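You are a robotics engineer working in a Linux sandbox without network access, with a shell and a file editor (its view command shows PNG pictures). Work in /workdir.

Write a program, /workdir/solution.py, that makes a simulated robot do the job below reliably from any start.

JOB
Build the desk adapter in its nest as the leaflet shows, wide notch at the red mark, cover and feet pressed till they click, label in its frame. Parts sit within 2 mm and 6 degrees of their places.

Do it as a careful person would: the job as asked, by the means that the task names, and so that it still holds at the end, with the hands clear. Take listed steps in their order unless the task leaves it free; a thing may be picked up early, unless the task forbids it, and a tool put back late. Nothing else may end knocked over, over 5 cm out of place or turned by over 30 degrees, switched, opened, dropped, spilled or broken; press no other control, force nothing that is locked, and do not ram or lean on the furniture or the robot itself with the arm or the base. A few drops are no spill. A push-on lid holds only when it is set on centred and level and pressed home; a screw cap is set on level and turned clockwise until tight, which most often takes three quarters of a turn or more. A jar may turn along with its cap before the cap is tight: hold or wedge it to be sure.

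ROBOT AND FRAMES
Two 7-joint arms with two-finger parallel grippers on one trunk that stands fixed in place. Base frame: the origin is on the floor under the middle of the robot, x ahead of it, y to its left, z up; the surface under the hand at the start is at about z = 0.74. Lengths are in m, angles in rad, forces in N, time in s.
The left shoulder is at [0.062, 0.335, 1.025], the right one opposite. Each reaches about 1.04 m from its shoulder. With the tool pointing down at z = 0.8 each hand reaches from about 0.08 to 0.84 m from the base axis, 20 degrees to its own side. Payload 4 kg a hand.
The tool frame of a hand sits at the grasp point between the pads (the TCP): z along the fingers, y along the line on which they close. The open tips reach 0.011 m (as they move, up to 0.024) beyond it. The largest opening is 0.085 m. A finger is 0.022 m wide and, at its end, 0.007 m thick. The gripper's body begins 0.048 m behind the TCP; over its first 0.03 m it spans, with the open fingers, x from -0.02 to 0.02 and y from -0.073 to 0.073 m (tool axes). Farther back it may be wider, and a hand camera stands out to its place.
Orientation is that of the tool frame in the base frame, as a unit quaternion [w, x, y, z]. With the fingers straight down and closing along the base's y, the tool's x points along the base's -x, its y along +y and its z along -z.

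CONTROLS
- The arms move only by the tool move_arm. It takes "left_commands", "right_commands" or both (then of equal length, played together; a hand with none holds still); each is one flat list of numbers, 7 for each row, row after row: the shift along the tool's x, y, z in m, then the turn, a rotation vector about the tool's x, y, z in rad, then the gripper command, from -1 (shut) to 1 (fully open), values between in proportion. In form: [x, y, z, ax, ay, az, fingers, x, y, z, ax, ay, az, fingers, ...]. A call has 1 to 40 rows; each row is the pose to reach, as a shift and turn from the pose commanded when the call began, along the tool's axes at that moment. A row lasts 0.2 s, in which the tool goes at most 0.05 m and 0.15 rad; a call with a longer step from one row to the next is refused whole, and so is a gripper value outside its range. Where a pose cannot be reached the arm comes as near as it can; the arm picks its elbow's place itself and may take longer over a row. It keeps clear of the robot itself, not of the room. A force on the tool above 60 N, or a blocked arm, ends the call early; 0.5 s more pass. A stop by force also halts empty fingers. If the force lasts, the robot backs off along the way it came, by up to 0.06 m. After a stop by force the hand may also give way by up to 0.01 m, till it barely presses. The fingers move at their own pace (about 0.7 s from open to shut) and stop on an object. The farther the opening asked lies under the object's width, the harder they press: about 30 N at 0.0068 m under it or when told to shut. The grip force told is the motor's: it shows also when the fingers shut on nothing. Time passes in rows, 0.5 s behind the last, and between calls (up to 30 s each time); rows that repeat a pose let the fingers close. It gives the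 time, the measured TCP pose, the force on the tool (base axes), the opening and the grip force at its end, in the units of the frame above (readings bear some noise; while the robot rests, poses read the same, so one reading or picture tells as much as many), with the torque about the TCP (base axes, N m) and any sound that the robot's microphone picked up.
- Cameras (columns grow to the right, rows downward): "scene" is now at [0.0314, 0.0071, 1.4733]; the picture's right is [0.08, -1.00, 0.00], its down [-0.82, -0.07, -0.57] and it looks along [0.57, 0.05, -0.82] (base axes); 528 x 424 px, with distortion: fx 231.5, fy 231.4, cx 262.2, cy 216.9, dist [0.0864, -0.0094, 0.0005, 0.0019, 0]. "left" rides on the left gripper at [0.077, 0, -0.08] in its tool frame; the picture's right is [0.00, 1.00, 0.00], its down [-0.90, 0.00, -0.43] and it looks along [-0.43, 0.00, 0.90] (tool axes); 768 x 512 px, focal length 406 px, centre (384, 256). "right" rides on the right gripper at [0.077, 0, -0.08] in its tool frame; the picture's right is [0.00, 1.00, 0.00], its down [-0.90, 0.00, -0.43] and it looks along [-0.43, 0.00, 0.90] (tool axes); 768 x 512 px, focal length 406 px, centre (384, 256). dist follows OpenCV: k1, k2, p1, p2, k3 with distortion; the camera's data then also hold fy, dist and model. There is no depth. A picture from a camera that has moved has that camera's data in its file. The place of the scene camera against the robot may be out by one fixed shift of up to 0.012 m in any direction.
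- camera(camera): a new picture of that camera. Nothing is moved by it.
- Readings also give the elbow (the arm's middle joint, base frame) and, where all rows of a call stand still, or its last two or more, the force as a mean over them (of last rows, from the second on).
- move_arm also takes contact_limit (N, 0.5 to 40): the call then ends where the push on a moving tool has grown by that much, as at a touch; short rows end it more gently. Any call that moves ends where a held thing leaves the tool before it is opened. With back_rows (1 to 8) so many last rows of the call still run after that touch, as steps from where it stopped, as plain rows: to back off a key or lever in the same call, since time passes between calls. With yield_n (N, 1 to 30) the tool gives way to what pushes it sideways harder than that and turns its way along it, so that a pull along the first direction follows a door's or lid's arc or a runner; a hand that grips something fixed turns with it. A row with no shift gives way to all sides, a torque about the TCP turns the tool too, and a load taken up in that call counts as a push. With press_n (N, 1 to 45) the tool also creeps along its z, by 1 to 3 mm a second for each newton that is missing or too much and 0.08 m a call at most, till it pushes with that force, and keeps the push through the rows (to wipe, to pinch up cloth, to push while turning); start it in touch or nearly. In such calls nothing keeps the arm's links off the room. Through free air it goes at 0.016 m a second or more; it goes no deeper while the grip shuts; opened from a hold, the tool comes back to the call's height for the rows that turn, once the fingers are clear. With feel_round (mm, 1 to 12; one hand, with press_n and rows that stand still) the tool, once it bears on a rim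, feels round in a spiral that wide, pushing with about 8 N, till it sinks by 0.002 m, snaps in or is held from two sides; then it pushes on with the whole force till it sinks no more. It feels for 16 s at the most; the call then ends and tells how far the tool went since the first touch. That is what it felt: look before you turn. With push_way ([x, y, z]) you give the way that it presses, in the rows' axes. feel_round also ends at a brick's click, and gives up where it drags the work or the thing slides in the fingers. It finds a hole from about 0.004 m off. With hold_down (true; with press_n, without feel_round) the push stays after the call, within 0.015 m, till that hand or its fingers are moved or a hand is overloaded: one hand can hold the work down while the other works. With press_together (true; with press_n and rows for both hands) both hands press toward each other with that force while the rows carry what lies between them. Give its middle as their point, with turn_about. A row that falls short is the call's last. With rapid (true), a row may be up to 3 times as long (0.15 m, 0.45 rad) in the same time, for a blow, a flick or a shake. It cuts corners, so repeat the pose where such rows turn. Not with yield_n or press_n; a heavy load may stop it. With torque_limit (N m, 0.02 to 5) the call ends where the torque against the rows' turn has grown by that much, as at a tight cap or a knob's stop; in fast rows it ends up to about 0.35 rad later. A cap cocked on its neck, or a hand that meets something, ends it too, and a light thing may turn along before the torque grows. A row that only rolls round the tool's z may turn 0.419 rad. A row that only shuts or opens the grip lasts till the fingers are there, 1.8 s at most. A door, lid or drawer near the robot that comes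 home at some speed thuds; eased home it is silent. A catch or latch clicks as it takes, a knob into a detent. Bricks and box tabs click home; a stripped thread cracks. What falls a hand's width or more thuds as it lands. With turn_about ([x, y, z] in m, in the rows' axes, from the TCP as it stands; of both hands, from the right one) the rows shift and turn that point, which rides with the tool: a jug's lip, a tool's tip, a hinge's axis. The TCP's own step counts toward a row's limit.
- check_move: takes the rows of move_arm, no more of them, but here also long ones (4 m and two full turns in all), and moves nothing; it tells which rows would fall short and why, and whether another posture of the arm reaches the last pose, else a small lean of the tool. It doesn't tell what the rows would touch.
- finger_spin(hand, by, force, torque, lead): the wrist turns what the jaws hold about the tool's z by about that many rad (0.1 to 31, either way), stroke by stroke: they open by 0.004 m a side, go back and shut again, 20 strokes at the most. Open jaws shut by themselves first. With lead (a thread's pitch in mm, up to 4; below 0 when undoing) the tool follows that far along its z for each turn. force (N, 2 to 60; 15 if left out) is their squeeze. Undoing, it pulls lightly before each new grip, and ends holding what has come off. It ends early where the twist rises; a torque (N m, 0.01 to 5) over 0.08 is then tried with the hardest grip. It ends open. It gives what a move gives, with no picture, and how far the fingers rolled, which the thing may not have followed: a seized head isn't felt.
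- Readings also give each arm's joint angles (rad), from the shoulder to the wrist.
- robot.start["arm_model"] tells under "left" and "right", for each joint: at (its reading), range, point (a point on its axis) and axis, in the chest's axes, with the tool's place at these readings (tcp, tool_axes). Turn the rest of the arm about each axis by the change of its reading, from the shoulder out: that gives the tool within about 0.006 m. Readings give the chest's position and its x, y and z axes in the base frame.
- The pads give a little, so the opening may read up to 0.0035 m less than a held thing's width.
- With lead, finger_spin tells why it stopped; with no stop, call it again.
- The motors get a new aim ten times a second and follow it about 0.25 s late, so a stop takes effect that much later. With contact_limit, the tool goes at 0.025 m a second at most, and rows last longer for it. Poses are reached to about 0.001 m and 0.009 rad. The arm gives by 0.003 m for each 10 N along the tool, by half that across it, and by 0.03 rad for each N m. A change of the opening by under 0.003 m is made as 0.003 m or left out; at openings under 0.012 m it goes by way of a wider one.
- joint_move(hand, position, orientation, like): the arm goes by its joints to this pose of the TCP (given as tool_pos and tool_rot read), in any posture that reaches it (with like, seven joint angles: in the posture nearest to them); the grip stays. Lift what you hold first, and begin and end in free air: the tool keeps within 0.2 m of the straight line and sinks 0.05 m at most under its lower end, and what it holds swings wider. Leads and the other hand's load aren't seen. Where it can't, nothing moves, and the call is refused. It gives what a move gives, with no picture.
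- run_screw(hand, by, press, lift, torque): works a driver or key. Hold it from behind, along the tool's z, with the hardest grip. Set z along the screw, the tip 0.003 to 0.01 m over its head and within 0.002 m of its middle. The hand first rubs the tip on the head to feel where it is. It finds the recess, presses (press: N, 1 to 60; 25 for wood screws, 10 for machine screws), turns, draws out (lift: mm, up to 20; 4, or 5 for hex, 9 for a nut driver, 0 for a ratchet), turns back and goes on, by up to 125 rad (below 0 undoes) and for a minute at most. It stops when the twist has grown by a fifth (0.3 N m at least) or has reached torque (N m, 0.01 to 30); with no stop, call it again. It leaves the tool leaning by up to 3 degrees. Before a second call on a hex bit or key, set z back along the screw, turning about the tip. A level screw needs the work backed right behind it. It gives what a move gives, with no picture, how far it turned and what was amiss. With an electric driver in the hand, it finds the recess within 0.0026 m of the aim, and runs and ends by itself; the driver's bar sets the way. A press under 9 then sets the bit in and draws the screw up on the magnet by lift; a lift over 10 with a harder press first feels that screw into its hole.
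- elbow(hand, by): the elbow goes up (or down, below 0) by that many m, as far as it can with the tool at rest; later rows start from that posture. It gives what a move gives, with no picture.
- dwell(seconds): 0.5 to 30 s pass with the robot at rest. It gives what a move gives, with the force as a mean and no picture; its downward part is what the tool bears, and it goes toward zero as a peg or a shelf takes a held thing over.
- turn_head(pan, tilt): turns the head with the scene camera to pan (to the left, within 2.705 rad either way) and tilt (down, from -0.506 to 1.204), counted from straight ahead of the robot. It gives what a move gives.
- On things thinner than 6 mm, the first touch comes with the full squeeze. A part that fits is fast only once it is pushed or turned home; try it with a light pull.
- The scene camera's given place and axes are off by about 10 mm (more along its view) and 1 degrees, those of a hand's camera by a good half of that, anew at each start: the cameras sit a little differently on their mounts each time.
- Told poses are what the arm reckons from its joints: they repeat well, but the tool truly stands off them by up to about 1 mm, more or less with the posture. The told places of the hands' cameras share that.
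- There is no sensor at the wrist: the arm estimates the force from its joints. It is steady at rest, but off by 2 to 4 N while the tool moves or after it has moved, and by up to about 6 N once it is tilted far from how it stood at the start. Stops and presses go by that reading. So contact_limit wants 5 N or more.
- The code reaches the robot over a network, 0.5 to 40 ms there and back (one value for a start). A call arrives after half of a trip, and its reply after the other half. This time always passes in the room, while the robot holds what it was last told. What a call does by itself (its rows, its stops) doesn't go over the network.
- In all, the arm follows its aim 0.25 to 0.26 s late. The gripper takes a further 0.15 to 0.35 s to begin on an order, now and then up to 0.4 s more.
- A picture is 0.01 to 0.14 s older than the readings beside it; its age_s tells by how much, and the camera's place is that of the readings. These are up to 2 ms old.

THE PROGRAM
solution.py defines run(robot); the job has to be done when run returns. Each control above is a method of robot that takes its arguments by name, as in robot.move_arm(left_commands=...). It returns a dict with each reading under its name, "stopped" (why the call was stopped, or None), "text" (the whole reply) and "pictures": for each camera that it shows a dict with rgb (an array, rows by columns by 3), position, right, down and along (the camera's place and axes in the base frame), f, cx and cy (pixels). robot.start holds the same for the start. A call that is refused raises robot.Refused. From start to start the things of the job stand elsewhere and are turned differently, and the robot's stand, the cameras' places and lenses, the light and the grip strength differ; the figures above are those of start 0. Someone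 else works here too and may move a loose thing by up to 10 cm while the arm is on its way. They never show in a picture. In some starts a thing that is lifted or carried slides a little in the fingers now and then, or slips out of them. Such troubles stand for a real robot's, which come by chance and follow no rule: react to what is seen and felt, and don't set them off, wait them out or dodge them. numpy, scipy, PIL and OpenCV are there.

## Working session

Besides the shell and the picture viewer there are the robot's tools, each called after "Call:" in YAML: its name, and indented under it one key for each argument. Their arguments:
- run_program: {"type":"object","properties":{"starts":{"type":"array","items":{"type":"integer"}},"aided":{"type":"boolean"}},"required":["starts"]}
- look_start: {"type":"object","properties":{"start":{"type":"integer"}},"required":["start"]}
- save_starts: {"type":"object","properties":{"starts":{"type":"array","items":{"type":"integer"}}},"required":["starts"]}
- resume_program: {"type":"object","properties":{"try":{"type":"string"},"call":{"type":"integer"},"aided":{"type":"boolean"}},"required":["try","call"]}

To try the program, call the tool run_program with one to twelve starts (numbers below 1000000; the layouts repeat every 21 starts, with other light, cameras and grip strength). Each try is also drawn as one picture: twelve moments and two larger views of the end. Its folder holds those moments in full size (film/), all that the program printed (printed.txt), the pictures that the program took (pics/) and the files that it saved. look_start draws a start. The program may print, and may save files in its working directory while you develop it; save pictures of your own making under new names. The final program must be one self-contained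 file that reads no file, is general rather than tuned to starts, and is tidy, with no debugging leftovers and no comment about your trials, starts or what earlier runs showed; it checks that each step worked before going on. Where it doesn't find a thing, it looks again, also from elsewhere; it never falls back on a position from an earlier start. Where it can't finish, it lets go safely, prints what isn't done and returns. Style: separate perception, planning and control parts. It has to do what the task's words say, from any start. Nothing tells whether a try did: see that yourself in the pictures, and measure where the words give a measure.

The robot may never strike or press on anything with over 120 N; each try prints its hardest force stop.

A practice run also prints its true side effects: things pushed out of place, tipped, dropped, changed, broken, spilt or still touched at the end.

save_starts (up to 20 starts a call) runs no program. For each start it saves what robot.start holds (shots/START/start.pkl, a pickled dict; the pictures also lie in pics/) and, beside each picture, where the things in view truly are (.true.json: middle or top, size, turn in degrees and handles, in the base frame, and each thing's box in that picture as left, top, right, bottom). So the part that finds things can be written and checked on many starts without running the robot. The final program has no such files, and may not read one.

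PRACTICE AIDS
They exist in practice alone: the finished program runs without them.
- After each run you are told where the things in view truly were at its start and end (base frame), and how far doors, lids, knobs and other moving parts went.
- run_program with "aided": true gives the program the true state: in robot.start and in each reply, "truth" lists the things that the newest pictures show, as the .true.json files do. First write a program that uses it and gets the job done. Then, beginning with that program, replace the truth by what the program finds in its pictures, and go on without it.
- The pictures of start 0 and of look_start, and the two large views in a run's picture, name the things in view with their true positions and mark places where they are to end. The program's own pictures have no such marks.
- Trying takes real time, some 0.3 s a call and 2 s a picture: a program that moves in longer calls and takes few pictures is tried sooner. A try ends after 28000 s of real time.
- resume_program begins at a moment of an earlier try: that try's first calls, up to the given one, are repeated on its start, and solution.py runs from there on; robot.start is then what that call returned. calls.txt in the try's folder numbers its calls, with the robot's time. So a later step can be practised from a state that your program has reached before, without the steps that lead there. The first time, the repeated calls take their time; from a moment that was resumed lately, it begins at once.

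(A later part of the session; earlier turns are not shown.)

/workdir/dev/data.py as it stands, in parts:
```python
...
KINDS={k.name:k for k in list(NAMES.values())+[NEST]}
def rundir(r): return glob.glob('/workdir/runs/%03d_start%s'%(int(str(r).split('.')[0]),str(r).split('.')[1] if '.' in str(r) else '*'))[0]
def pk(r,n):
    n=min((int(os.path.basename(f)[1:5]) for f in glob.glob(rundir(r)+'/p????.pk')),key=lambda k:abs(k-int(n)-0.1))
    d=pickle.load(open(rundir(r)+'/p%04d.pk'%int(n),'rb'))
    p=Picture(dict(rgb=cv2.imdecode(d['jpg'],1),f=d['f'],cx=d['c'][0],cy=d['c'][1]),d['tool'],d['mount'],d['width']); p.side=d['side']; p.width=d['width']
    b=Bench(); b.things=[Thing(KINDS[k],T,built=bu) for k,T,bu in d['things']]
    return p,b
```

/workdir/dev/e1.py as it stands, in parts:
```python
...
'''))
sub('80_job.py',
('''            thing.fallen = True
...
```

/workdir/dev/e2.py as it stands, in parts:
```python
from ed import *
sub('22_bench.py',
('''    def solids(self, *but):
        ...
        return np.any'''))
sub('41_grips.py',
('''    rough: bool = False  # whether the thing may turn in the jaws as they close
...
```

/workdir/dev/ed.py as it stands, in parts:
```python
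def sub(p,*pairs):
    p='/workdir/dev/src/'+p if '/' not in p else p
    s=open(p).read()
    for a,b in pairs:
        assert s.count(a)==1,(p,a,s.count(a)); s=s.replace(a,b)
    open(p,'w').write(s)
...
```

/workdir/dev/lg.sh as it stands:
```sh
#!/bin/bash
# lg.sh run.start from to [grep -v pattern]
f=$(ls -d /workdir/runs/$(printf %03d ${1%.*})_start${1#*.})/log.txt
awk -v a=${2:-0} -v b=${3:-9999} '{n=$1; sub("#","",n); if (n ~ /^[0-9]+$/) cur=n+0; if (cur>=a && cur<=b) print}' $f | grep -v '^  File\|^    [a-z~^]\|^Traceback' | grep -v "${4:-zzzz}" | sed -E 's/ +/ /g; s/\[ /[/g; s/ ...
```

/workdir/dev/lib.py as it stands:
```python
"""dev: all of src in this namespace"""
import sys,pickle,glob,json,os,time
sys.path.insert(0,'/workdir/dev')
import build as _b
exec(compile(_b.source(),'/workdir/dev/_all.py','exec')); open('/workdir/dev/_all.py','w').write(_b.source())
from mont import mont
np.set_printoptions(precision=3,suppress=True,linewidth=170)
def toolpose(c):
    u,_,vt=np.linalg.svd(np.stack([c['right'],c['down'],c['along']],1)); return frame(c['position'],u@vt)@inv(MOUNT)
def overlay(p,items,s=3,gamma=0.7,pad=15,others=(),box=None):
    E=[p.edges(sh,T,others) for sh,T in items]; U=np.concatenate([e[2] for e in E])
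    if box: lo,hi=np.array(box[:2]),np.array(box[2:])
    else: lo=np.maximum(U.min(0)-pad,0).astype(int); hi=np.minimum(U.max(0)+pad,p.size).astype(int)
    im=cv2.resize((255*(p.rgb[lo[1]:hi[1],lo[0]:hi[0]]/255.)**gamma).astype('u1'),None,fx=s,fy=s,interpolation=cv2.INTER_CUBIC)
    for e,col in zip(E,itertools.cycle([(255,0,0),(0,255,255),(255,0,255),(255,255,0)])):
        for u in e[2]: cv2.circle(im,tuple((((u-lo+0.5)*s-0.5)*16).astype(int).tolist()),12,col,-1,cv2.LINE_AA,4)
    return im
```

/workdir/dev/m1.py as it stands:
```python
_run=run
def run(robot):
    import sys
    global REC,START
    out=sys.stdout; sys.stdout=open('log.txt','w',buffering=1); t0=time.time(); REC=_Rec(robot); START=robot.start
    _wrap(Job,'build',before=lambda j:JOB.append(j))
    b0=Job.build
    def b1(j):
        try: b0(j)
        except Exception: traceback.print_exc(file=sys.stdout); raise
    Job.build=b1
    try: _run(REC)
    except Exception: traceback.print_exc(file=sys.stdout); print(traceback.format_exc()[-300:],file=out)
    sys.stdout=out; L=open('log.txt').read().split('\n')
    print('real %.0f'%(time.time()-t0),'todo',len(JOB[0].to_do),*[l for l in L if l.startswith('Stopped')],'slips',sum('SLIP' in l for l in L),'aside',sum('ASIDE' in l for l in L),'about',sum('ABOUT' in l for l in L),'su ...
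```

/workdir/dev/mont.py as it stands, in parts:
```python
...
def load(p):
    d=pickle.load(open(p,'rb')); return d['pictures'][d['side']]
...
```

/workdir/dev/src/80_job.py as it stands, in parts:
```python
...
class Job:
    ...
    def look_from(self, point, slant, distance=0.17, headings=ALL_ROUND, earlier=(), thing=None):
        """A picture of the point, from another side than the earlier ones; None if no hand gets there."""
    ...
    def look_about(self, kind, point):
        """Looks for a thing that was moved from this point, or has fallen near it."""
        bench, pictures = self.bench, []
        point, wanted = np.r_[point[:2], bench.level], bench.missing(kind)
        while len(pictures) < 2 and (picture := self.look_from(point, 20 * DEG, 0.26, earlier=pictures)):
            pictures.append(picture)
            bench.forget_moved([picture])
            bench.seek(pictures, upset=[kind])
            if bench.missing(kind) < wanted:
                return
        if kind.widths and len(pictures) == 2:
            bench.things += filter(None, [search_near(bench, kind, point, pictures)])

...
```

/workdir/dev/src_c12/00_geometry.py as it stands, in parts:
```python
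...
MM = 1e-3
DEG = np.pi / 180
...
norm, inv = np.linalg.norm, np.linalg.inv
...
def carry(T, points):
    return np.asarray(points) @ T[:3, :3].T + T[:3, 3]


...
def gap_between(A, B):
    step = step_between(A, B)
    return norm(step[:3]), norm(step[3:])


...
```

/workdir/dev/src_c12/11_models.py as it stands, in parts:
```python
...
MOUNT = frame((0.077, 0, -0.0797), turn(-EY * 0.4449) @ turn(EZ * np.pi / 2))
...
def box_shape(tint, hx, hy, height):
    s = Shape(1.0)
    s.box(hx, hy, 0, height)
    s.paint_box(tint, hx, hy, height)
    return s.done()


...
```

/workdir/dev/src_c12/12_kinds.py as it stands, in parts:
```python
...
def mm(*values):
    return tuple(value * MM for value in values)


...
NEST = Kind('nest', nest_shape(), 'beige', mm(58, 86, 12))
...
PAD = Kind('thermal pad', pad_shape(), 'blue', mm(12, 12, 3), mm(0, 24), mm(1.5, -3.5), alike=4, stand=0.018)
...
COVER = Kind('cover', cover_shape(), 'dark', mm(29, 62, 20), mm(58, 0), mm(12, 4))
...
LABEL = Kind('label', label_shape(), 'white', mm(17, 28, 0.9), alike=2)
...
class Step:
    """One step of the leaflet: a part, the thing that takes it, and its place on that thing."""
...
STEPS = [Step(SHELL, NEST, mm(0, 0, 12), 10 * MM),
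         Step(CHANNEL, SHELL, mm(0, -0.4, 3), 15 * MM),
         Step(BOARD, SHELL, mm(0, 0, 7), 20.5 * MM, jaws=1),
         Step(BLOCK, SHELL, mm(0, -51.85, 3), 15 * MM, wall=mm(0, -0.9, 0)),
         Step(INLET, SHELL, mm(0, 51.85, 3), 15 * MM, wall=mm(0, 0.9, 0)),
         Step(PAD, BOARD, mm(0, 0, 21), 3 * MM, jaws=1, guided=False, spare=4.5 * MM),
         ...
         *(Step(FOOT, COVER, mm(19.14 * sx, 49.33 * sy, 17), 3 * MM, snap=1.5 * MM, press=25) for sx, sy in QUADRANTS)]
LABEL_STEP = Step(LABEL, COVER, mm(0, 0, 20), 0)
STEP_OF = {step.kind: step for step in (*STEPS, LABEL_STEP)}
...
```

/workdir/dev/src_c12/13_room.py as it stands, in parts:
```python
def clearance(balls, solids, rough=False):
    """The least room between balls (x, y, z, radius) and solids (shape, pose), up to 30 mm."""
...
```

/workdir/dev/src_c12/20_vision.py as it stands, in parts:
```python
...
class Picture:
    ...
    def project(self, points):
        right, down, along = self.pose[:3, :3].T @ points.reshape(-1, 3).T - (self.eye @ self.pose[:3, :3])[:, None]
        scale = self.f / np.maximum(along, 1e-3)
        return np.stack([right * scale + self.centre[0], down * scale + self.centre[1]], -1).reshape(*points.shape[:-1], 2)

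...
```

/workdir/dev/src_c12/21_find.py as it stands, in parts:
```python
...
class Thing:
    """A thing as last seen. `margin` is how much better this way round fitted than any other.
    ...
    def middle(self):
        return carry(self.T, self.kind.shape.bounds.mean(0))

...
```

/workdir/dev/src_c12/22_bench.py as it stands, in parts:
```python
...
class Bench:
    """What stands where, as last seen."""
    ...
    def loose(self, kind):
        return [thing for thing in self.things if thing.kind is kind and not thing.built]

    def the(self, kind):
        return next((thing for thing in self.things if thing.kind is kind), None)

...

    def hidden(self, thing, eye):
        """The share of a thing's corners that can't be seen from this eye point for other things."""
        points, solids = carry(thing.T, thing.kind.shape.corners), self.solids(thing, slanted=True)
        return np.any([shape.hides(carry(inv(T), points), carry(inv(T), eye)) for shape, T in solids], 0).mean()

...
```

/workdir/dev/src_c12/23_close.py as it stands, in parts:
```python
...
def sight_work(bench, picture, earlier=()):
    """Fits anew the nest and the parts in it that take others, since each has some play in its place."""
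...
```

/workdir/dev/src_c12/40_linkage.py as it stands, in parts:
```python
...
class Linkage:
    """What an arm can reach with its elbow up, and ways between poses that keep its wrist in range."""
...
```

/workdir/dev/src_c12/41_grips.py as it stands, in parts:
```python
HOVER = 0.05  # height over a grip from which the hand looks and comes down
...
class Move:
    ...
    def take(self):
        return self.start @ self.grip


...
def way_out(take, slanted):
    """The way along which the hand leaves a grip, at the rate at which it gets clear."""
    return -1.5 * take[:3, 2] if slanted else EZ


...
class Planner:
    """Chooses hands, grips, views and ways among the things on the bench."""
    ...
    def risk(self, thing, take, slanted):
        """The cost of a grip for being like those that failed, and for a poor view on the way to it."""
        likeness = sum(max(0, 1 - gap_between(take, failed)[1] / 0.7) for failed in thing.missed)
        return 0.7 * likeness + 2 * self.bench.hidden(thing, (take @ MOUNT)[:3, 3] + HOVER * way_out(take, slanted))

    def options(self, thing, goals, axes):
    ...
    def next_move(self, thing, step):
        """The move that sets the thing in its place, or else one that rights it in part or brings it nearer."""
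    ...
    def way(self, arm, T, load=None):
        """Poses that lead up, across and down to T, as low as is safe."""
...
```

```bash
cd /workdir/dev; cat data.py | head -40; cat pm.py | head -30; ls ../runs/063_start219/p05*.pk | tail -3;  ls ../runs/063_start217/p03*.pk | tail -3
```

```text
from lib import *
def truths(n):
    out=[]
    for c in('scene','left','right'):
        for t in json.load(open(f'/workdir/shots/{n}/pics/000_{c}.true.json'))['things']:
            if not any(t['name']==o['name'] and t['centre']==o['centre'] for o in out): out.append(t)
    return out
STARTS=sorted(int(n) for n in os.listdir('/workdir/shots'))
def startpics(n):
    s=pickle.load(open(f'/workdir/shots/{n}/start.pkl','rb')); f=f'/workdir/shots/{n}/mount.pk'
    P=[Picture(s['pictures'][k],toolpose(s['pictures'][k]),MOUNT,0.0851) for k in('left','right')]
    if not os.path.exists(f): pickle.dump([camera_mount(p) for p in P],open(f,'wb'))
    for p,m in zip(P,pickle.load(open(f,'rb'))): p.pose=p.tool@m
    return P
def lp(f):
    d=pickle.load(open(f,'rb')); c=d['pictures'][d['side']]; p=Picture(c,toolpose(c),MOUNT,d['last'][d['side']+'_width']); p.pose=p.tool@camera_mount(p); return p
NAMES={'lower shell':SHELL,'shield channel':CHANNEL,'finished circuit board':BOARD,'grey inlet':INLET,'orange output block':BLOCK,'blue thermal pad':PAD,'copper shield can':CAN,'rating label':LABEL,'desk adapter cover':COVER,'rubber foot':FOOT,'label feeder':FEEDER}
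def tpose(t):
    k=NAMES.get(t['name']); T=flat(*t['centre'][:2],t['foot_top_z'][0],t['yaw']*DEG)
    if k is INLET: T=T@frame((0,-0.00145,0))
    if k is BLOCK: T=T@frame((0,0.00145,0))
    if k is FEEDER: T=T@frame((0,0.004,0))
    if k is FOOT and t['tilt']==180: T=T@frame((0,0,0.012),turn(EX*np.pi))
    return k,T
KINDS={k.name:k for k in list(NAMES.values())+[NEST]}
def rundir(r): return glob.glob('/workdir/runs/%03d_start%s'%(int(str(r).split('.')[0]),str(r).split('.')[1] if '.' in str(r) else '*'))[0]
def pk(r,n):
    n=min((int(os.path.basename(f)[1:5]) for f in glob.glob(rundir(r)+'/p????.pk')),key=lambda k:abs(k-int(n)-0.1))
    d=pickle.load(open(rundir(r)+'/p%04d.pk'%int(n),'rb'))
    p=Picture(dict(rgb=cv2.imdecode(d['jpg'],1),f=d['f'],cx=d['c'][0],cy=d['c'][1]),d['tool'],d['mount'],d['width']); p.side=d['side']; p.width=d['width']
    b=Bench(); b.things=[Thing(KINDS[k],T,built=bu) for k,T,bu in d['things']]
    return p,b
"""pm.py run n n n [-b x0,y0,x1,y1] [-s scale] [-c cols]: montage of saved pictures"""
import pickle,cv2,numpy as np,glob,sys
a=sys.argv[1:]; o={}
while len(a)>3 and a[-2].startswith('-'): o[a[-2]]=a[-1]; a=a[:-2]
r,_,s=a[0].partition('.'); d=glob.glob('/workdir/runs/%03d_start%s'%(int(r),s or '*'))[0]
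x0,y0,x1,y1=eval(o.get('-b','0,0,768,512')); c=int(o.get('-c',3)); ims=[]
import os
for n in a[1:]:
    n=str(min((int(os.path.basename(f)[1:5]) for f in glob.glob(d+'/p????.pk')),key=lambda k:abs(k-int(n)-0.1)))
    im=cv2.imdecode(pickle.load(open(d+'/p%04d.pk'%int(n),'rb'))['jpg'],1)[y0:y1,x0:x1,::-1]
    im=cv2.resize((255*(im/255.)**float(o.get('-g',.8))).astype('u1'),None,fx=float(o.get('-s',1)),fy=float(o.get('-s',1)),interpolation=cv2.INTER_CUBIC)
    ims.append(cv2.putText(im,n,(4,16),0,.5,(0,255,255),1))
c=min(c,len(ims)); ims+=[ims[0]*0]*(-len(ims)%c)
cv2.imwrite('/workdir/dev/v.png',np.vstack([np.hstack(ims[k:k+c]) for k in range(0,len(ims),c)]))
../runs/063_start219/p0502.pk
../runs/063_start219/p0525.pk
../runs/063_start217/p0361.pk
../runs/063_start217/p0364.pk
../runs/063_start217/p0387.pk
```

```bash
cd /workdir/dev; cat > t40.py <<'EOF'
from data import *
ims=[]
for r in ('63.217','63.219','63.221','63.220','62.214'):
    p,b=pk(r,9999)
    sight_work(b,p)
    C=b.the(COVER).T
    g=np.arange(-66,66,0.2); h=np.arange(-32,32,0.2)
    pts=np.stack(np.broadcast_arrays(h[None,:],g[::-1,None],20.3),-1)*MM
    im=cv2.remap(p.rgb,p.project(carry(C,pts)).astype(np.float32),None,cv2.INTER_CUBIC)
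    im=(255*(im/255.)**.7).astype('u1')[...,::-1].copy()
    print(r,carry(inv(C),p.eye)*1e3, C[:3,3]*1e3, b.the(NEST).T[:3,3]*1e3)
    ims.append(im)
cv2.imwrite('v.png',np.hstack(ims))
EOF
python t40.py
```

```text
63.217 [  3.907  59.591 170.299] [610.163 185.123 770.047] [609.997 185.642 740.046]
63.219 [  4.634  56.348 173.948] [610.864  84.575 771.271] [610.627  85.182 741.271]
63.221 [ -5.959  63.914 183.245] [610.765 134.398 770.09 ] [610.674 135.025 740.09 ]
63.220 [ -1.687  62.057 164.293] [609.719 -15.358 769.851] [609.593 -14.83  739.851]
62.214 [ -0.375  55.966 172.779] [609.527  84.957 770.14 ] [609.154  85.511 740.139]
```

View /workdir/dev/v.png

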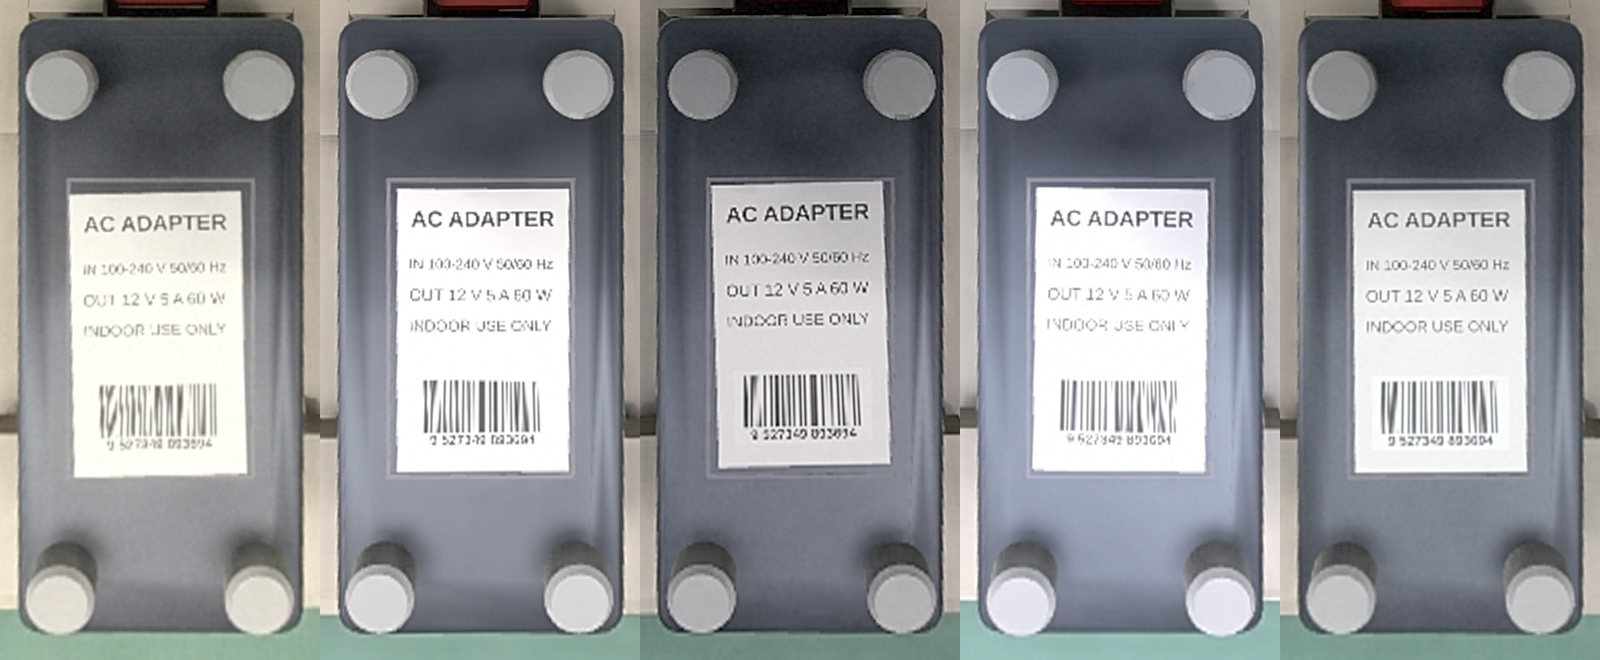

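```bash
cd /workdir/dev; python - <<'EOF'
from ed import *
sub('12_kinds.py',("Step(LABEL, COVER, mm(0, 0, 20), 0)","Step(LABEL, COVER, mm(0, 0.4, 20), 0)"))
EOF
for s in 216 217 218 219 220 221; do echo == $s; grep -a -E "SLIP|ABOUT|pick False|close False|set_in False|inspect False|RAKE|ROUGH|survey|blocked|force" ../runs/063_start$s/log.txt | cut -c1-150 | grep -v "^   [0-9] .*survey"; done
```

```text
== 216
  14    25 survey nest [609.67 -14.94 739.48] y-90 t0 s0.88 m0.20; feeder [528.03 277.18 739.19] y-58 t0 s0.88 m0.02; shell [ 537.33 -354.67  740.15] 
  67   124 pick False w 47.2 board [467.89 -21.9  740.34] y-173 t0 s0.88 m0.28
  71   128 ABOUT board [404.4   55.4  740.81] y-170 t0 s0.86 m0.27; board [405.09  53.   748.68] y-170 t4 s0.62 m1.00
  81   152 ABOUT board [404.4   55.4  740.81] y-170 t0 s0.86 m0.27
  81   152 close False board [410.97  49.32 748.83] y-168 t4 s0.46 m0.09
      #98 {'contact_limit': 7} stopped in row 17 (left hand): the force on the tool changed by as much as was asked; the commanded pose now lies on th
      #211 {'contact_limit': 7} stopped in row 12 (left hand): the force on the tool changed by as much as was asked; the commanded pose now lies on t
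      #217 {'contact_limit': 7} stopped in row 8 (left hand): the force on the tool changed by as much as was asked; the commanded pose now lies on th
      #338 {'contact_limit': 5} stopped in row 5 (left hand): the force on the tool changed by as much as was asked; the commanded pose now lies on th
      #351 {'contact_limit': 5} stopped in row 6 (left hand): the force on the tool changed by as much as was asked; the commanded pose now lies on th
      #364 {'contact_limit': 5} stopped in row 5 (left hand): the force on the tool changed by as much as was asked; the commanded pose now lies on th
      #378 {'contact_limit': 6} stopped in row 7 (left hand): the force on the tool changed by as much as was asked; the commanded pose now lies on th
      #383 {'contact_limit': 6} stopped in row 5 (left hand): the force on the tool changed by as much as was asked; the commanded pose now lies on th
      #390 {'contact_limit': 6} stopped in row 7 (left hand): the force on the tool changed by as much as was asked; the commanded pose now lies on th
== 217
  14    25 survey nest [609.87 185.75 739.65] y-90 t0 s0.88 m0.24; feeder [569.36 493.52 738.4 ] y-78 t0 s0.88 m0.16; shell [557.05  21.57 739.47] y-1
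  28    72 survey nest [609.87 185.75 739.65] y-90 t0 s0.88 m0.24; feeder [568.92 492.24 739.08] y-79 t0 s0.86 m0.33; cover [537.39 316.14 739.5 ] y-9
  57   145 ABOUT channel [423.79  65.61 738.76] y134 t0 s0.86 m1.00
  57   145 close False channel [375.42  89.7  743.37] y134 t0 s0.14 m1.00
 154   295 pick False w 34.4 pad [726.46 282.61 757.68] y91 t0 s0.94 m1.00
      #346 {'contact_limit': 5} stopped in row 6 (left hand): the force on the tool changed by as much as was asked; the commanded pose now lies on th
      #359 {'contact_limit': 5} stopped in row 5 (left hand): the force on the tool changed by as much as was asked; the commanded pose now lies on th
      #373 {'contact_limit': 6} stopped in row 6 (left hand): the force on the tool changed by as much as was asked; the commanded pose now lies on th
      #378 {'contact_limit': 6} stopped in row 5 (left hand): the force on the tool changed by as much as was asked; the commanded pose now lies on th
      #383 {'contact_limit': 6} stopped in row 6 (left hand): the force on the tool changed by as much as was asked; the commanded pose now lies on th
== 218
  14    25 survey nest [611.25 134.91 740.14] y-90 t0 s0.88 m0.25; feeder [550.76 370.02 740.  ] y-85 t0 s0.95 m0.36; shell [491.78  11.46 740.07] y92
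  18    54 ABOUT shell [421.65  29.12 739.71] y91 t0 s0.89 m0.19
  18    54 close False shell [495.63  17.25 740.07] y-99 t0 s0.20 m0.01
  32    78 SLIP shell [447.84  43.79 771.02] y116 t0 s0.89 m0.13
  35    81 ABOUT shell [434.6   33.33 740.2 ] y102 t0 s0.94 m0.10
  47    99 SLIP shell [451.19  44.24 785.75] y118 t0 s0.86 m0.12
  50   102 ABOUT shell [437.03  37.15 740.69] y106 t0 s0.94 m0.10
 124   209 SLIP block [603.62 -34.29 801.62] y9 t1 s0.81 m0.24
 127   212 ABOUT block [608.79 -59.28 763.98] y178 t180 s0.95 m0.14
 248   391 SLIP foot [483.33 247.62 795.05] y-77 t0 s0.91 m0.15
 251   394 ABOUT foot [549.44 237.68 739.91] y0 t0 s0.88 m1.00; foot [746.64 129.8  739.95] y1 t0 s0.88 m1.00; foot [738.39 173.04 739.93] y-1 t0 s0.8
      #279 {'contact_limit': 6} stopped in row 7 (left hand): the force on the tool changed by as much as was asked; the commanded pose now lies on th
      #375 {'contact_limit': 5} stopped in row 6 (left hand): the force on the tool changed by as much as was asked; the commanded pose now lies on th
      #388 {'contact_limit': 5} stopped in row 5 (left hand): the force on the tool changed by as much as was asked; the commanded pose now lies on th
      #402 {'contact_limit': 6} stopped in row 6 (left hand): the force on the tool changed by as much as was asked; the commanded pose now lies on th
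      #407 {'contact_limit': 6} stopped in row 6 (left hand): the force on the tool changed by as much as was asked; the commanded pose now lies on th
      #412 {'contact_limit': 6} stopped in row 6 (left hand): the force on the tool changed by as much as was asked; the commanded pose now lies on th
== 219
  14    25 survey nest [609.92  85.53 740.28] y-90 t0 s0.88 m0.21; feeder [575.96 342.01 739.81] y-84 t0 s0.93 m0.37; cover [596.   199.33 739.81] y-6
  83   149 pick False w 14.0 block [ 585.24 -101.22  739.81] y23 t0 s0.79 m0.18
  89   161 ABOUT block [505.75 -71.11 763.85] y1 t180 s0.80 m0.07
  89   161 close False block [582.76 -92.49 764.01] y33 t180 s0.02 m0.01
      #110 {'contact_limit': 5} stopped in row 4 (right hand): the force on the tool changed by as much as was asked; the commanded pose now lies on t
 160   331 SLIP block [465.35  43.79 803.2 ] y-5 t152 s0.86 m0.10
 163   334 ABOUT block [398.12  37.41 746.58] y102 t90 s0.84 m0.20
      #181 {'contact_limit': 5} stopped in row 3 (left hand): the force on the tool changed by as much as was asked; the commanded pose now lies on th
      #244 {'contact_limit': 7} stopped in row 8 (left hand): the force on the tool changed by as much as was asked; the commanded pose now lies on th
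 285   525 SLIP cover [603.66 143.2  801.84] y-77 t0 s0.85 m2.81
 288   528 ABOUT cover [595.22 199.2  740.63] y116 t0 s0.86 m0.00
      #308 {'contact_limit': 7} stopped in row 12 (left hand): the force on the tool changed by as much as was asked; the commanded pose now lies on t
      #314 {'contact_limit': 7} stopped in row 7 (left hand): the force on the tool changed by as much as was asked; the commanded pose now lies on th
 332   591 SLIP foot [534.45 149.76 803.05] y-46 t0 s0.90 m0.17
 335   594 ABOUT foot [738.84  43.34 739.96] y-0 t0 s0.85 m1.00; foot [680.3  384.09 740.01] y-0 t0 s0.85 m1.00; foot [508.72  60.06 740.26] y-4 t0 s0
      #360 {'contact_limit': 6} stopped in row 7 (left hand): the force on the tool changed by as much as was asked; the commanded pose now lies on th
      #379 {'contact_limit': 7} stopped in row 8 (left hand): the force on the tool changed by as much as was asked; the commanded pose now lies on th
      #445 {'contact_limit': 7} stopped in row 8 (left hand): the force on the tool changed by as much as was asked; the commanded pose now lies on th
      #456 {'contact_limit': 6} stopped in row 5 (left hand): the force on the tool changed by as much as was asked; the commanded pose now lies on th
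      #484 {'contact_limit': 5} stopped in row 6 (left hand): the force on the tool changed by as much as was asked; the commanded pose now lies on th
      #497 {'contact_limit': 5} stopped in row 5 (left hand): the force on the tool changed by as much as was asked; the commanded pose now lies on th
      #511 {'contact_limit': 6} stopped in row 6 (left hand): the force on the tool changed by as much as was asked; the commanded pose now lies on th
      #516 {'contact_limit': 6} stopped in row 5 (left hand): the force on the tool changed by as much as was asked; the commanded pose now lies on th
      #521 {'contact_limit': 6} stopped in row 7 (left hand): the force on the tool changed by as much as was asked; the commanded pose now lies on th
== 220
  14    25 survey nest [609.26 -14.69 739.33] y-90 t0 s0.85 m0.20; feeder [511.93 253.83 739.33] y-72 t0 s0.90 m0.36; cover [449.22  87.98 739.11] y63
  70   150 SLIP board [ 561.88 -243.42  778.85] y-34 t0 s0.84 m0.27
  75   155 ABOUT board [ 542.12 -318.21  740.72] y-17 t0 s0.78 m0.28
 127   232 SLIP inlet [661.46 -43.68 799.84] y-76 t0 s0.81 m0.27
 130   236 ABOUT inlet [ 690.72 -123.96  749.98] y17 t90 s0.83 m0.00
 137   266 plan ('right', 'ROUGH', 'lean -15/-15 roll -0 head 105 open 7')
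 152   300 ABOUT inlet [447.09  12.13 750.01] y-164 t90 s0.81 m0.00
      #171 {'contact_limit': 5} stopped in row 3 (left hand): the force on the tool changed by as much as was asked; the commanded pose now lies on th
      #212 {'contact_limit': 7} stopped in row 8 (left hand): the force on the tool changed by as much as was asked; the commanded pose now lies on th
      #314 {'contact_limit': 6} stopped in row 7 (left hand): the force on the tool changed by as much as was asked; the commanded pose now lies on th
      #347 {'contact_limit': 7} stopped in row 8 (left hand): the force on the tool changed by as much as was asked; the commanded pose now lies on th
      #396 {'contact_limit': 7} stopped in row 8 (left hand): the force on the tool changed by as much as was asked; the commanded pose now lies on th
      #402 {'contact_limit': 7} stopped in row 6 (left hand): the force on the tool changed by as much as was asked; the commanded pose now lies on th
      #435 {'contact_limit': 5} stopped in row 5 (left hand): the force on the tool changed by as much as was asked; the commanded pose now lies on th
      #446 {'contact_limit': 5} stopped in row 6 (right hand): the force on the tool changed by as much as was asked; the commanded pose now lies on t
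      #448 {'contact_limit': 5} stopped in row 5 (left hand): the force on the tool changed by as much as was asked; the commanded pose now lies on th
      #462 {'contact_limit': 6} stopped in row 7 (left hand): the force on the tool changed by as much as was asked; the commanded pose now lies on th
      #467 {'contact_limit': 6} stopped in row 5 (left hand): the force on the tool changed by as much as was asked; the commanded pose now lies on th
      #472 {'contact_limit': 6} stopped in row 5 (left hand): the force on the tool changed by as much as was asked; the commanded pose now lies on th
== 221
  14    25 survey nest [610.48 134.96 739.4 ] y-90 t0 s0.89 m0.17; feeder [554.12 416.69 739.15] y-74 t0 s0.90 m0.35; cover [487.9  256.09 739.72] y91
  83   146 SLIP block [557.24 118.27 798.33] y-89 t0 s0.74 m0.07
  87   154 ABOUT block [551.03  51.24 763.62] y-116 t180 s0.90 m0.15
 140   232 pick False w 34.4 pad [717.36 249.76 757.75] y81 t0 s0.90 m1.00
 152   251 pick False w 34.4 pad [717.79 249.96 757.34] y-100 t0 s0.97 m1.00
      #169 {'contact_limit': 7} stopped in row 8 (left hand): the force on the tool changed by as much as was asked; the commanded pose now lies on th
      #212 {'contact_limit': 7} stopped in row 14 (left hand): the force on the tool changed by as much as was asked; the commanded pose now lies on t
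 294   454 SLIP foot [595.05 214.48 759.5 ] y-169 t180 s0.80 m0.08
 299   467 ABOUT foot [594.71 209.59 752.  ] y-119 t180 s0.87 m0.05
      #317 {'contact_limit': 5} stopped in row 3 (left hand): the force on the tool changed by as much as was asked; the commanded pose now lies on th
      #336 {'contact_limit': 5} stopped in row 4 (left hand): the force on the tool changed by as much as was asked; the commanded pose now lies on th
      #390 {'contact_limit': 5} stopped in row 5 (left hand): the force on the tool changed by as much as was asked; the commanded pose now lies on th
      #404 {'contact_limit': 6} stopped in row 6 (left hand): the force on the tool changed by as much as was asked; the commanded pose now lies on th
      #411 {'contact_limit': 6} stopped in row 7 (left hand): the force on the tool changed by as much as was asked; the commanded pose now lies on th
      #416 {'contact_limit': 6} stopped in row 5 (left hand): the force on the tool changed by as much as was asked; the commanded pose now lies on th
```

```bash
cd /workdir/dev; W=170 ./lg.sh 63.221 130 170; W=170 ./lg.sh 63.217 146 170; for s in 216 218 219 220; do grep -a -A8 "STEP 5" ../runs/063_start$s/log.txt | cut -c1-150| grep -E "probe|pick|plan|close"; done; sed -n 136,152p ../runs/063_start221/calls.txt | cut -c1-200
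```

```text
 131 220 inspect True [0.0 0.0 0.0 -0. 0. 0.2] m0.7 free [0.1 -0.3 0.3 -1.2 -0.0 0.1] m0.7 tint 1.00/26
 131 220 === STEP 5 thermal pad
 133 222 close True pad [717.3 249.2 757.7] y80 t0 s0.9 m1.00
 133 222 plan ('left', 'final', 'lean -0/0 roll 0 head -90 open 16')
 137 228 probe True F [-0.8 0.8 -0.2] end [-0.0 1.8 -1.0]
 140 232 pick False w 34.4 pad [717.3 249.7 757.7] y81 t0 s0.9 m1.00
 145 240 close True pad [717.6 249.6 757.4] y81 t0 s0.9 m1.00
 145 240 plan ('left', 'final', 'lean 0/0 roll -0 head -90 open 16')
 149 246 probe True F [-2.4 0.5 -1.2] end [0.7 1.5 -0.4]
 152 251 pick False w 34.4 pad [717.7 249.9 757.3] y-100 t0 s0.9 m1.00
 157 259 close True pad [717.7 249.4 757.6] y-99 t0 s0.9 m1.00
 157 259 plan ('left', 'final', 'lean -0/0 roll 0 head -90 open 16')
 161 267 probe True F [-1.2 -0.6 -0.4] end [0.9 1.4 -0.3]
 163 268 held m0.6 [-0.7 0. -0.1 0.0 -0.1 -0.1] marks 44
 164 270 pick True w 24.0 pad [717.4 249.9 773.0] y-9 t0 s0.9 m1.00
 166 273 miss [-0.7 1.2 17.1 -0.0 0.2 0.3] lag [-1.1 -0.2 0.7] k1.0 base [1.1 0.8 -0.5]
 168 274 miss [-0.3 0.2 10.1 0.1 -0.2 0.0] lag [-1.3 -0.6 0.8] k1.0 base [1.3 0.9 -0.6]
 #169 {'contact_limit': 7}  touch
 169 277 probe False F [-1.8 0.2 0.4] end [1.4 0.8 3.7]
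 170 277 miss [0.2 0.1 2.4 0.1 -0.2 -0.3] lag [-0.0 0.1 -0.0] k0.9 base [1.0 0.8 -0.2]
 147 282 close True pad [726.2 282.7 757.8] y1 t0 s0.9 m1.00
 147 282 plan ('left', 'final', 'lean 0/0 roll -0 head -90 open 16')
 151 291 probe True F [-1.2 0.7 1.4] end [0.9 -0.8 -0.2]
 154 295 pick False w 34.4 pad [726.4 282.6 757.6] y91 t0 s0.9 m1.00
 159 303 close True pad [726.1 282.8 757.6] y91 t0 s0.9 m1.00
 159 303 plan ('left', 'final', 'lean 0/0 roll 0 head -90 open 16')
 163 309 probe True F [0. 1.4 1.5] end [-0.0 -0.9 0.0]
 165 310 held m0.9 [-0.3 0. -0.4 0.0 -0.2 -0.0] marks 44
 166 312 pick True w 23.9 pad [726.7 283.1 772.6] y-88 t0 s0.9 m1.00
 168 314 miss [0.7 0.6 19.1 -0.0 0.2 -0.3] lag [-0.4 0.7 -0.5] k1.0 base [0.4 0.3 0.2]
 170 315 miss [-0.2 -0.6 8.8 -0.0 -0.2 0.3] lag [0.1 0.3 0.6] k1.0 base [0.5 0.3 0.0]
 153   259 close True pad [681.9  110.42 757.61] y-3 t0 s0.90 m1.00
 153   259 plan ('left', 'final', 'lean -0/-0 roll 0 head -90 open 16')
 157   266  probe True F [ 0.4 -0.2  0.9] end [ 0.9   1.73 -2.55]
 160   268 pick True w 24.0 pad [682.91 110.45 772.  ] y86 t0 s0.90 m1.00
 166   278  probe True F [-0.1  1.   4.8] end [ 1.61  1.1  -0.24]
 173   278 close True pad [675.48 254.04 757.78] y7 t0 s0.91 m1.00
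 173   278 plan ('left', 'final', 'lean -0/-0 roll 0 head -90 open 16')
 177   284  probe True F [-1.9 -1.7  1.5] end [ 0.16 -0.7   0.92]
 180   288 pick True w 24.1 pad [676.49 253.35 774.76] y97 t0 s0.91 m1.00
 232   457 close True pad [721.61 181.06 757.71] y-6 t0 s0.94 m1.00
 232   457 plan ('left', 'final', 'lean 0/-0 roll 0 head -90 open 16')
 236   462  probe True F [-0.1  0.8  0.1] end [0.93 0.46 1.03]
 239   465 pick True w 24.0 pad [721.91 181.33 775.29] y-6 t0 s0.94 m1.00
 199   403 close True pad [714.91  95.34 757.71] y0 t0 s0.87 m1.00
 199   403 plan ('left', 'final', 'lean 8/8 roll -0 head -90 open 16')
 203   407  probe True F [-1.4  2.4  1.5] end [-0.36  0.92 -0.2 ]
 207   411 pick True w 24.1 pad [714.53  94.79 772.47] y-0 t0 s0.87 m1.00
136 227.2 s move_arm
137 228.3 s move_arm
138 229.6 s move_arm
139 230.8 s move_arm
140 232.5 s move_arm
141 234.3 s move_arm
142 234.3 s camera
143 239.1 s move_arm
144 240.4 s move_arm
145 240.4 s camera
146 243.2 s move_arm
147 243.2 s camera
148 244.9 s move_arm
149 246.0 s move_arm
150 247.3 s move_arm
151 248.9 s move_arm
152 250.6 s move_arm
```

```bash
cd /workdir/dev; python pm.py 63.221 131 134 146 157 161 -b 184,106,584,456 -s 1.3 -c 3
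```

```text
(no output)
```

View /workdir/dev/v.png

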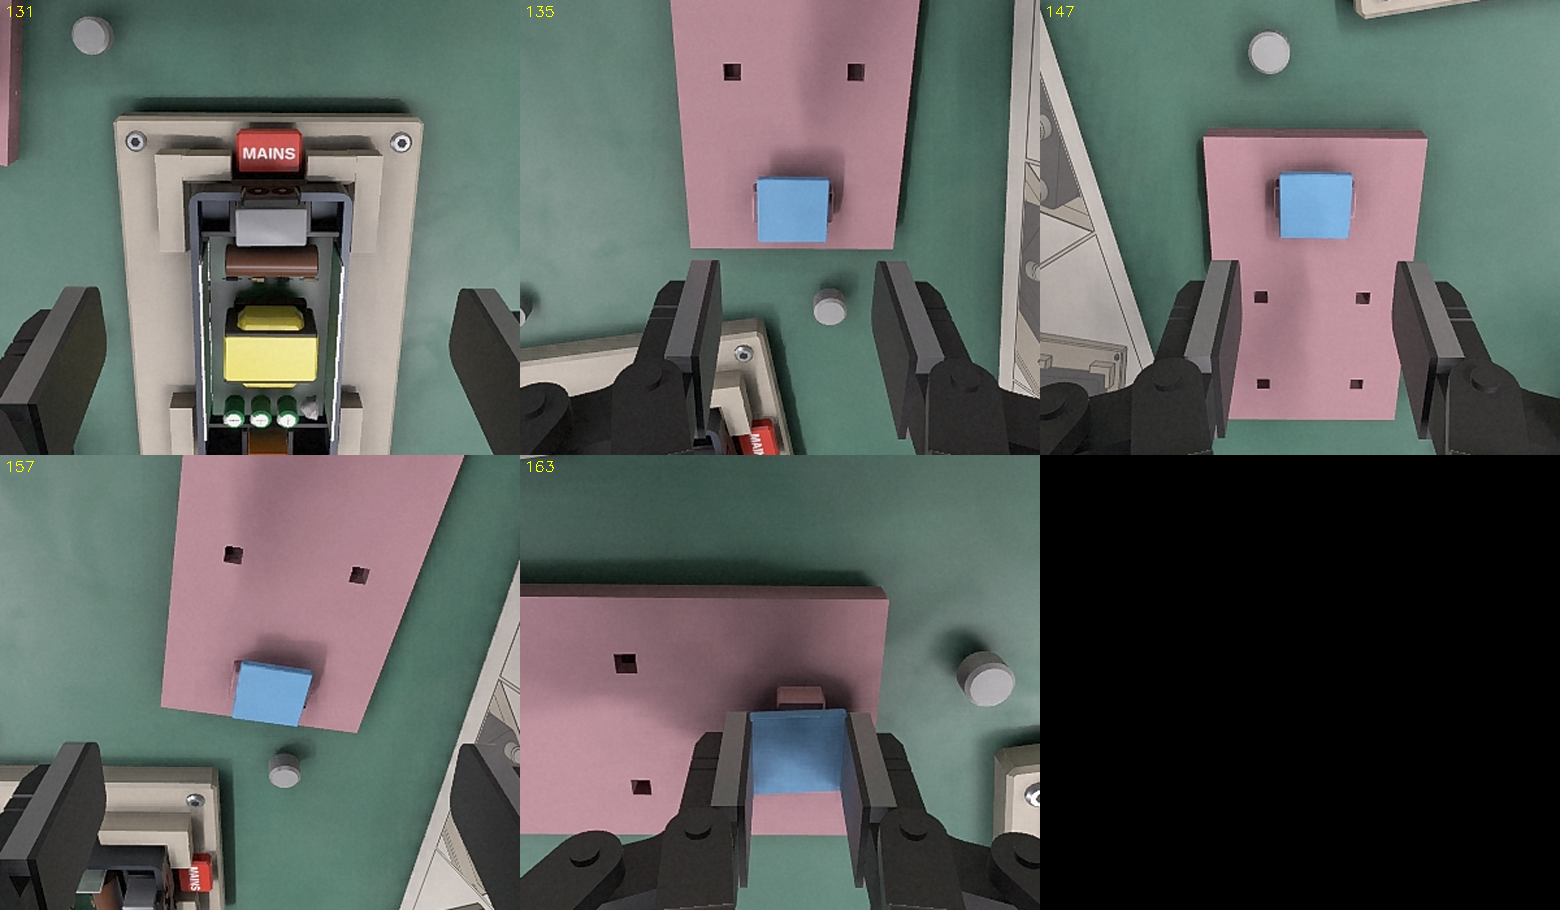

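```bash
cd /workdir/dev; python - <<'EOF'
from ed import *
sub('22_bench.py',("    def hidden(self, thing, eye):",
'''    def rib_under(self, thing):
        """The direction of the rib on which a holder offers this thing, across the holder; zero if there is none."""
        under = np.r_[thing.middle[:2], self.level + MM, MM][None]
        ribs = (T[:3, shape.bounds[1, :2].argmin()] for shape, T in self.fixtures if clearance(under, [(shape, T)]) < 0)
        return next(ribs, np.zeros(3)) if thing.kind.stand else np.zeros(3)

    def hidden(self, thing, eye):'''))
sub('41_grips.py',('''        """The cost of a grip for being like those that failed, and for a poor view on the way to it."""
        likeness = sum(max(0, 1 - gap_between(take, failed)[1] / 0.7) for failed in thing.missed)
        return 0.7 * likeness + 2 * self.bench.hidden(thing, (take @ MOUNT)[:3, 3] + HOVER * way_out(take, slanted))
''','''        """The cost of a grip for being like those that failed, for closing on a rib, and for a poor view on the way."""
        likeness = sum(max(0, 1 - gap_between(take, failed)[1] / 0.7) for failed in thing.missed)
        hidden = self.bench.hidden(thing, (take @ MOUNT)[:3, 3] + HOVER * way_out(take, slanted))
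        return 0.7 * likeness + 0.6 * abs(self.bench.rib_under(thing) @ take[:3, 1]) + 2 * hidden
'''))
EOF
cat t38.py | head -30; cat t_plan.py | head -30
```

```text
from data import *
np.set_printoptions(precision=2,suppress=True,linewidth=150)
s=pickle.load(open('/workdir/shots/171/start.pkl','rb'))
d=pickle.load(open('/workdir/runs/061_start200/snap11.pk','rb')); s.update(d['start'])
th=lambda t:'%s y%.0f t%.0f s%.2f'%(t.middle*1e3,yaw_of(t.T)/DEG,tilt_of(t.T)/DEG,t.score)
for ns in ((285,287,289,291,294,296),(303,305,307,310,312)):
    ps=[pk('61.200',n)[0] for n in ns]; b=pk('61.200',303)[1]; b.things=[x for x in b.things if x.kind is not FOOT or x.built]
    b.map_out(ps,[st.kind for st in STEPS]); print([th(t) for t in b.loose(FOOT)])
fix=list(b.fixtures); t0=b.loose(FOOT)[0]
cases=[t0.T]+[flat(.79-gap+.02*(y-.15),y,0,yaw)@resting(FOOT,.74,tb) for y,gap,yaw,tb in ((.05,.006,np.pi/2,(90,0)),(.1,.006,0,(90,0)),(0,.005,1,(41.6,0)),(0.02,.005,-2,(41.6,0)))]
for T in cases:
    t=Thing(FOOT,T,fallen=True); b.things=[x for x in b.things if x.kind is not FOOT or x.built]+[t]; b.fixtures=list(fix); b.make_room(t)
    print(th(t),[(T[:2,3]-U[:2,3])*1e3 for (_,T),(_,U) in zip(b.fixtures,fix)][:2])
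    pl=Planner(b,{k:Linkage(s,k) for k in('left','right')}); t1=time.time(); m=pl.next_move(t,STEPS[-1]); print('  ',m and (type(m).__name__,m.side,getattr(m,'rough',0),getattr(m,'slanted',0),(m.take if isinstance(m,Move) else m.begin)[:3,2]),time.time()-t1)
from data import *
W=pickle.load(open('layouts.pk','rb')); K={k.name:k for k in list(NAMES.values())+[NEST]}
def mk(n):
    P=startpics(n); b=Bench(); b.fixtures=find_leaflet(P,0.74)+find_trays(P,0.74); b.bare=seen_from_above(P,['mat'],b.cells)
    b.bare[(b.cells[...,0]>0.31)&(b.cells[...,0]<0.5)&(abs(b.cells[...,1]-W[n][0][1][1,3])<0.38)]=1
    b.things=[Thing(K[nm],T) for nm,T in W[n] if nm!='label']; b.the(NEST).T[2,3]=0.74
    s=pickle.load(open(f'/workdir/shots/{n}/start.pkl','rb'))
    return b,Planner(b,{k:Linkage(s,k) for k in('left','right')})
if __name__=='__main__':
  for n in [int(a) for a in sys.argv[1:]] or range(21):
    b,pl=mk(n); out=[]; t0=time.time()
    for st in STEPS:
        if not b.loose(st.kind): continue
        th=b.loose(st.kind)[0]; o=st.kind.name.split()[-1][:4]
        for i in range(5):
            m=pl.next_move(th,st)
            if m is None: o+=' NONE'; break
            if isinstance(m,Rake): o+=' RAKE%s%d'%(m.side[0],np.arcsin(m.begin[2,0])/DEG); th.T=m.end@inv(m.begin)@th.T; continue
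            l=lambda T: int(round(np.arcsin(T[2,0])/DEG))
            o+=' %s%d'%(m.side[0].upper(),l(m.take))+('/%d'%l(m.goal@m.grip) if abs(l(m.take)-l(m.goal@m.grip))>2 else '')+('r%d'%round(np.arcsin(m.take[2,1])/DEG) if abs(m.take[2,1])>0.05 else '')+('' if m.opening-m.width>0.015 else 'o%d'%round((m.opening-m.width)*1e3))+('' if m.final else '>')
            th.T=m.goal
            if m.final: break
        th.T=b.place_for(st); th.built=True; out.append(o)
    print(n,'t%.0f'%(time.time()-t0),' | '.join(out),flush=True)
```

```bash
cd /workdir/dev; cat > t41.py <<'EOF'
from data import *
np.set_printoptions(precision=2,suppress=True,linewidth=150)
def snap(r,i):
    d=pickle.load(open(rundir(r)+'/snap%02d.pk'%i,'rb')); b=Bench(); b.level,b.bare=d['level'],d['bare']
    b.fixtures=[(box_shape('pink',*(bd[1]*1e3)),T) for bd,T in d['fix']]; b.things=[Thing(KINDS[n],*r) for n,*r in d['things']]
    return b,Planner(b,{k:Linkage(d['start'],k) for k in('left','right')})
if __name__=='__main__':
  for r in ['62.%d'%k for k in range(210,216)]+['63.%d'%k for k in range(216,222)]+['61.%d'%k for k in (202,203,207,208,209)]:
    b,pl=snap(r,5); t=b.loose(PAD)[0]; m=pl.next_move(t,STEPS[5])
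    print(r,b.rib_under(t),m.side,m.take[:3,1],'lean %.0f'%(np.arcsin(m.take[2,0])/DEG),m.final,[np.round(s.bounds[1]*2e3) for s,T in b.fixtures[2:]])
EOF
python t41.py
```

```text
62.210 [1.   0.03 0.  ] left [ 0.03 -1.    0.  ] lean -0 True [array([ 88., 143.,  22.]), array([128., 196.,  90.])]
62.211 [1.   0.07 0.  ] left [ 0.05 -1.    0.  ] lean 8 True [array([ 88., 142.,  22.]), array([156., 198.,  90.])]
62.212 [1.   0.04 0.  ] left [ 0.03 -1.   -0.  ] lean -0 True [array([ 85., 143.,  22.]), array([126., 196.,  90.])]
62.213 [-0.99  0.12  0.  ] left [-0.13 -0.99 -0.  ] lean -0 True [array([140.,  84.,  22.]), array([128., 196.,  90.])]
62.214 [-1.  0.  0.] left [ 0. -1.  0.] lean -0 True [array([138.,  84.,  22.]), array([126., 196.,  90.])]
62.215 [1.   0.06 0.  ] left [ 0.06 -1.    0.  ] lean -0 True [array([ 89., 139.,  22.]), array([ 78., 196.,  90.])]
63.216 [-1.    0.07  0.  ] left [-0.07 -1.    0.  ] lean -0 True [array([139.,  85.,  22.]), array([196., 160.,  90.])]
63.217 [-1.  0.  0.] left [ 0.02 -1.   -0.  ] lean -0 True [array([136.,  82.,  22.]), array([ 26., 194.,  90.])]
63.218 [0.99 0.12 0.  ] left [ 0.12 -0.99  0.  ] lean -0 True [array([ 87., 140.,  22.]), array([ 74., 196.,  90.])]
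63.219 [-0.99  0.1   0.  ] left [-0.11 -0.99  0.  ] lean -0 True [array([142.,  87.,  22.]), array([122., 198.,  90.])]
63.220 [-1.  0.  0.] left [-0.01 -1.   -0.  ] lean 8 True [array([138.,  88.,  22.]), array([162., 196.,  90.])]
63.221 [-0.99  0.16  0.  ] left [-0.16 -0.99  0.  ] lean -0 True [array([141.,  86.,  22.]), array([198.,  78.,  90.])]
61.202 [-1.    0.04  0.  ] left [-0.05 -1.   -0.  ] lean 8 True [array([139.,  88.,  22.]), array([158., 196.,  90.])]
61.203 [-0.92  0.4   0.  ] left [-0.39 -0.92 -0.  ] lean -0 True [array([141.,  85.,  22.]), array([ 76., 198.,  90.])]
61.207 [-1.    0.07  0.  ] left [-0.06 -1.    0.  ] lean 8 True [array([141.,  87.,  22.]), array([126., 196.,  90.])]
61.208 [-0.99  0.16  0.  ] left [-0.17 -0.98  0.  ] lean 8 True [array([140.,  87.,  22.]), array([196., 158.,  90.])]
61.209 [-1.  0.  0.] left [ 0. -1. -0.] lean 8 True [array([142.,  84.,  22.]), array([196., 156.,  90.])]
```

```bash
cd /workdir/dev; python - <<'EOF'
from ed import *
sub('80_job.py',("        while len(pictures) < 2 and (picture := self.look_from(point, 20 * DEG, 0.26, earlier=pictures)):",
"        while wanted and len(pictures) < 2 and (picture := self.look_from(point, 20 * DEG, 0.26, earlier=pictures)):"))
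EOF
python build.py tail.py hooks.py m1.py
```

```text
2648 lines
```

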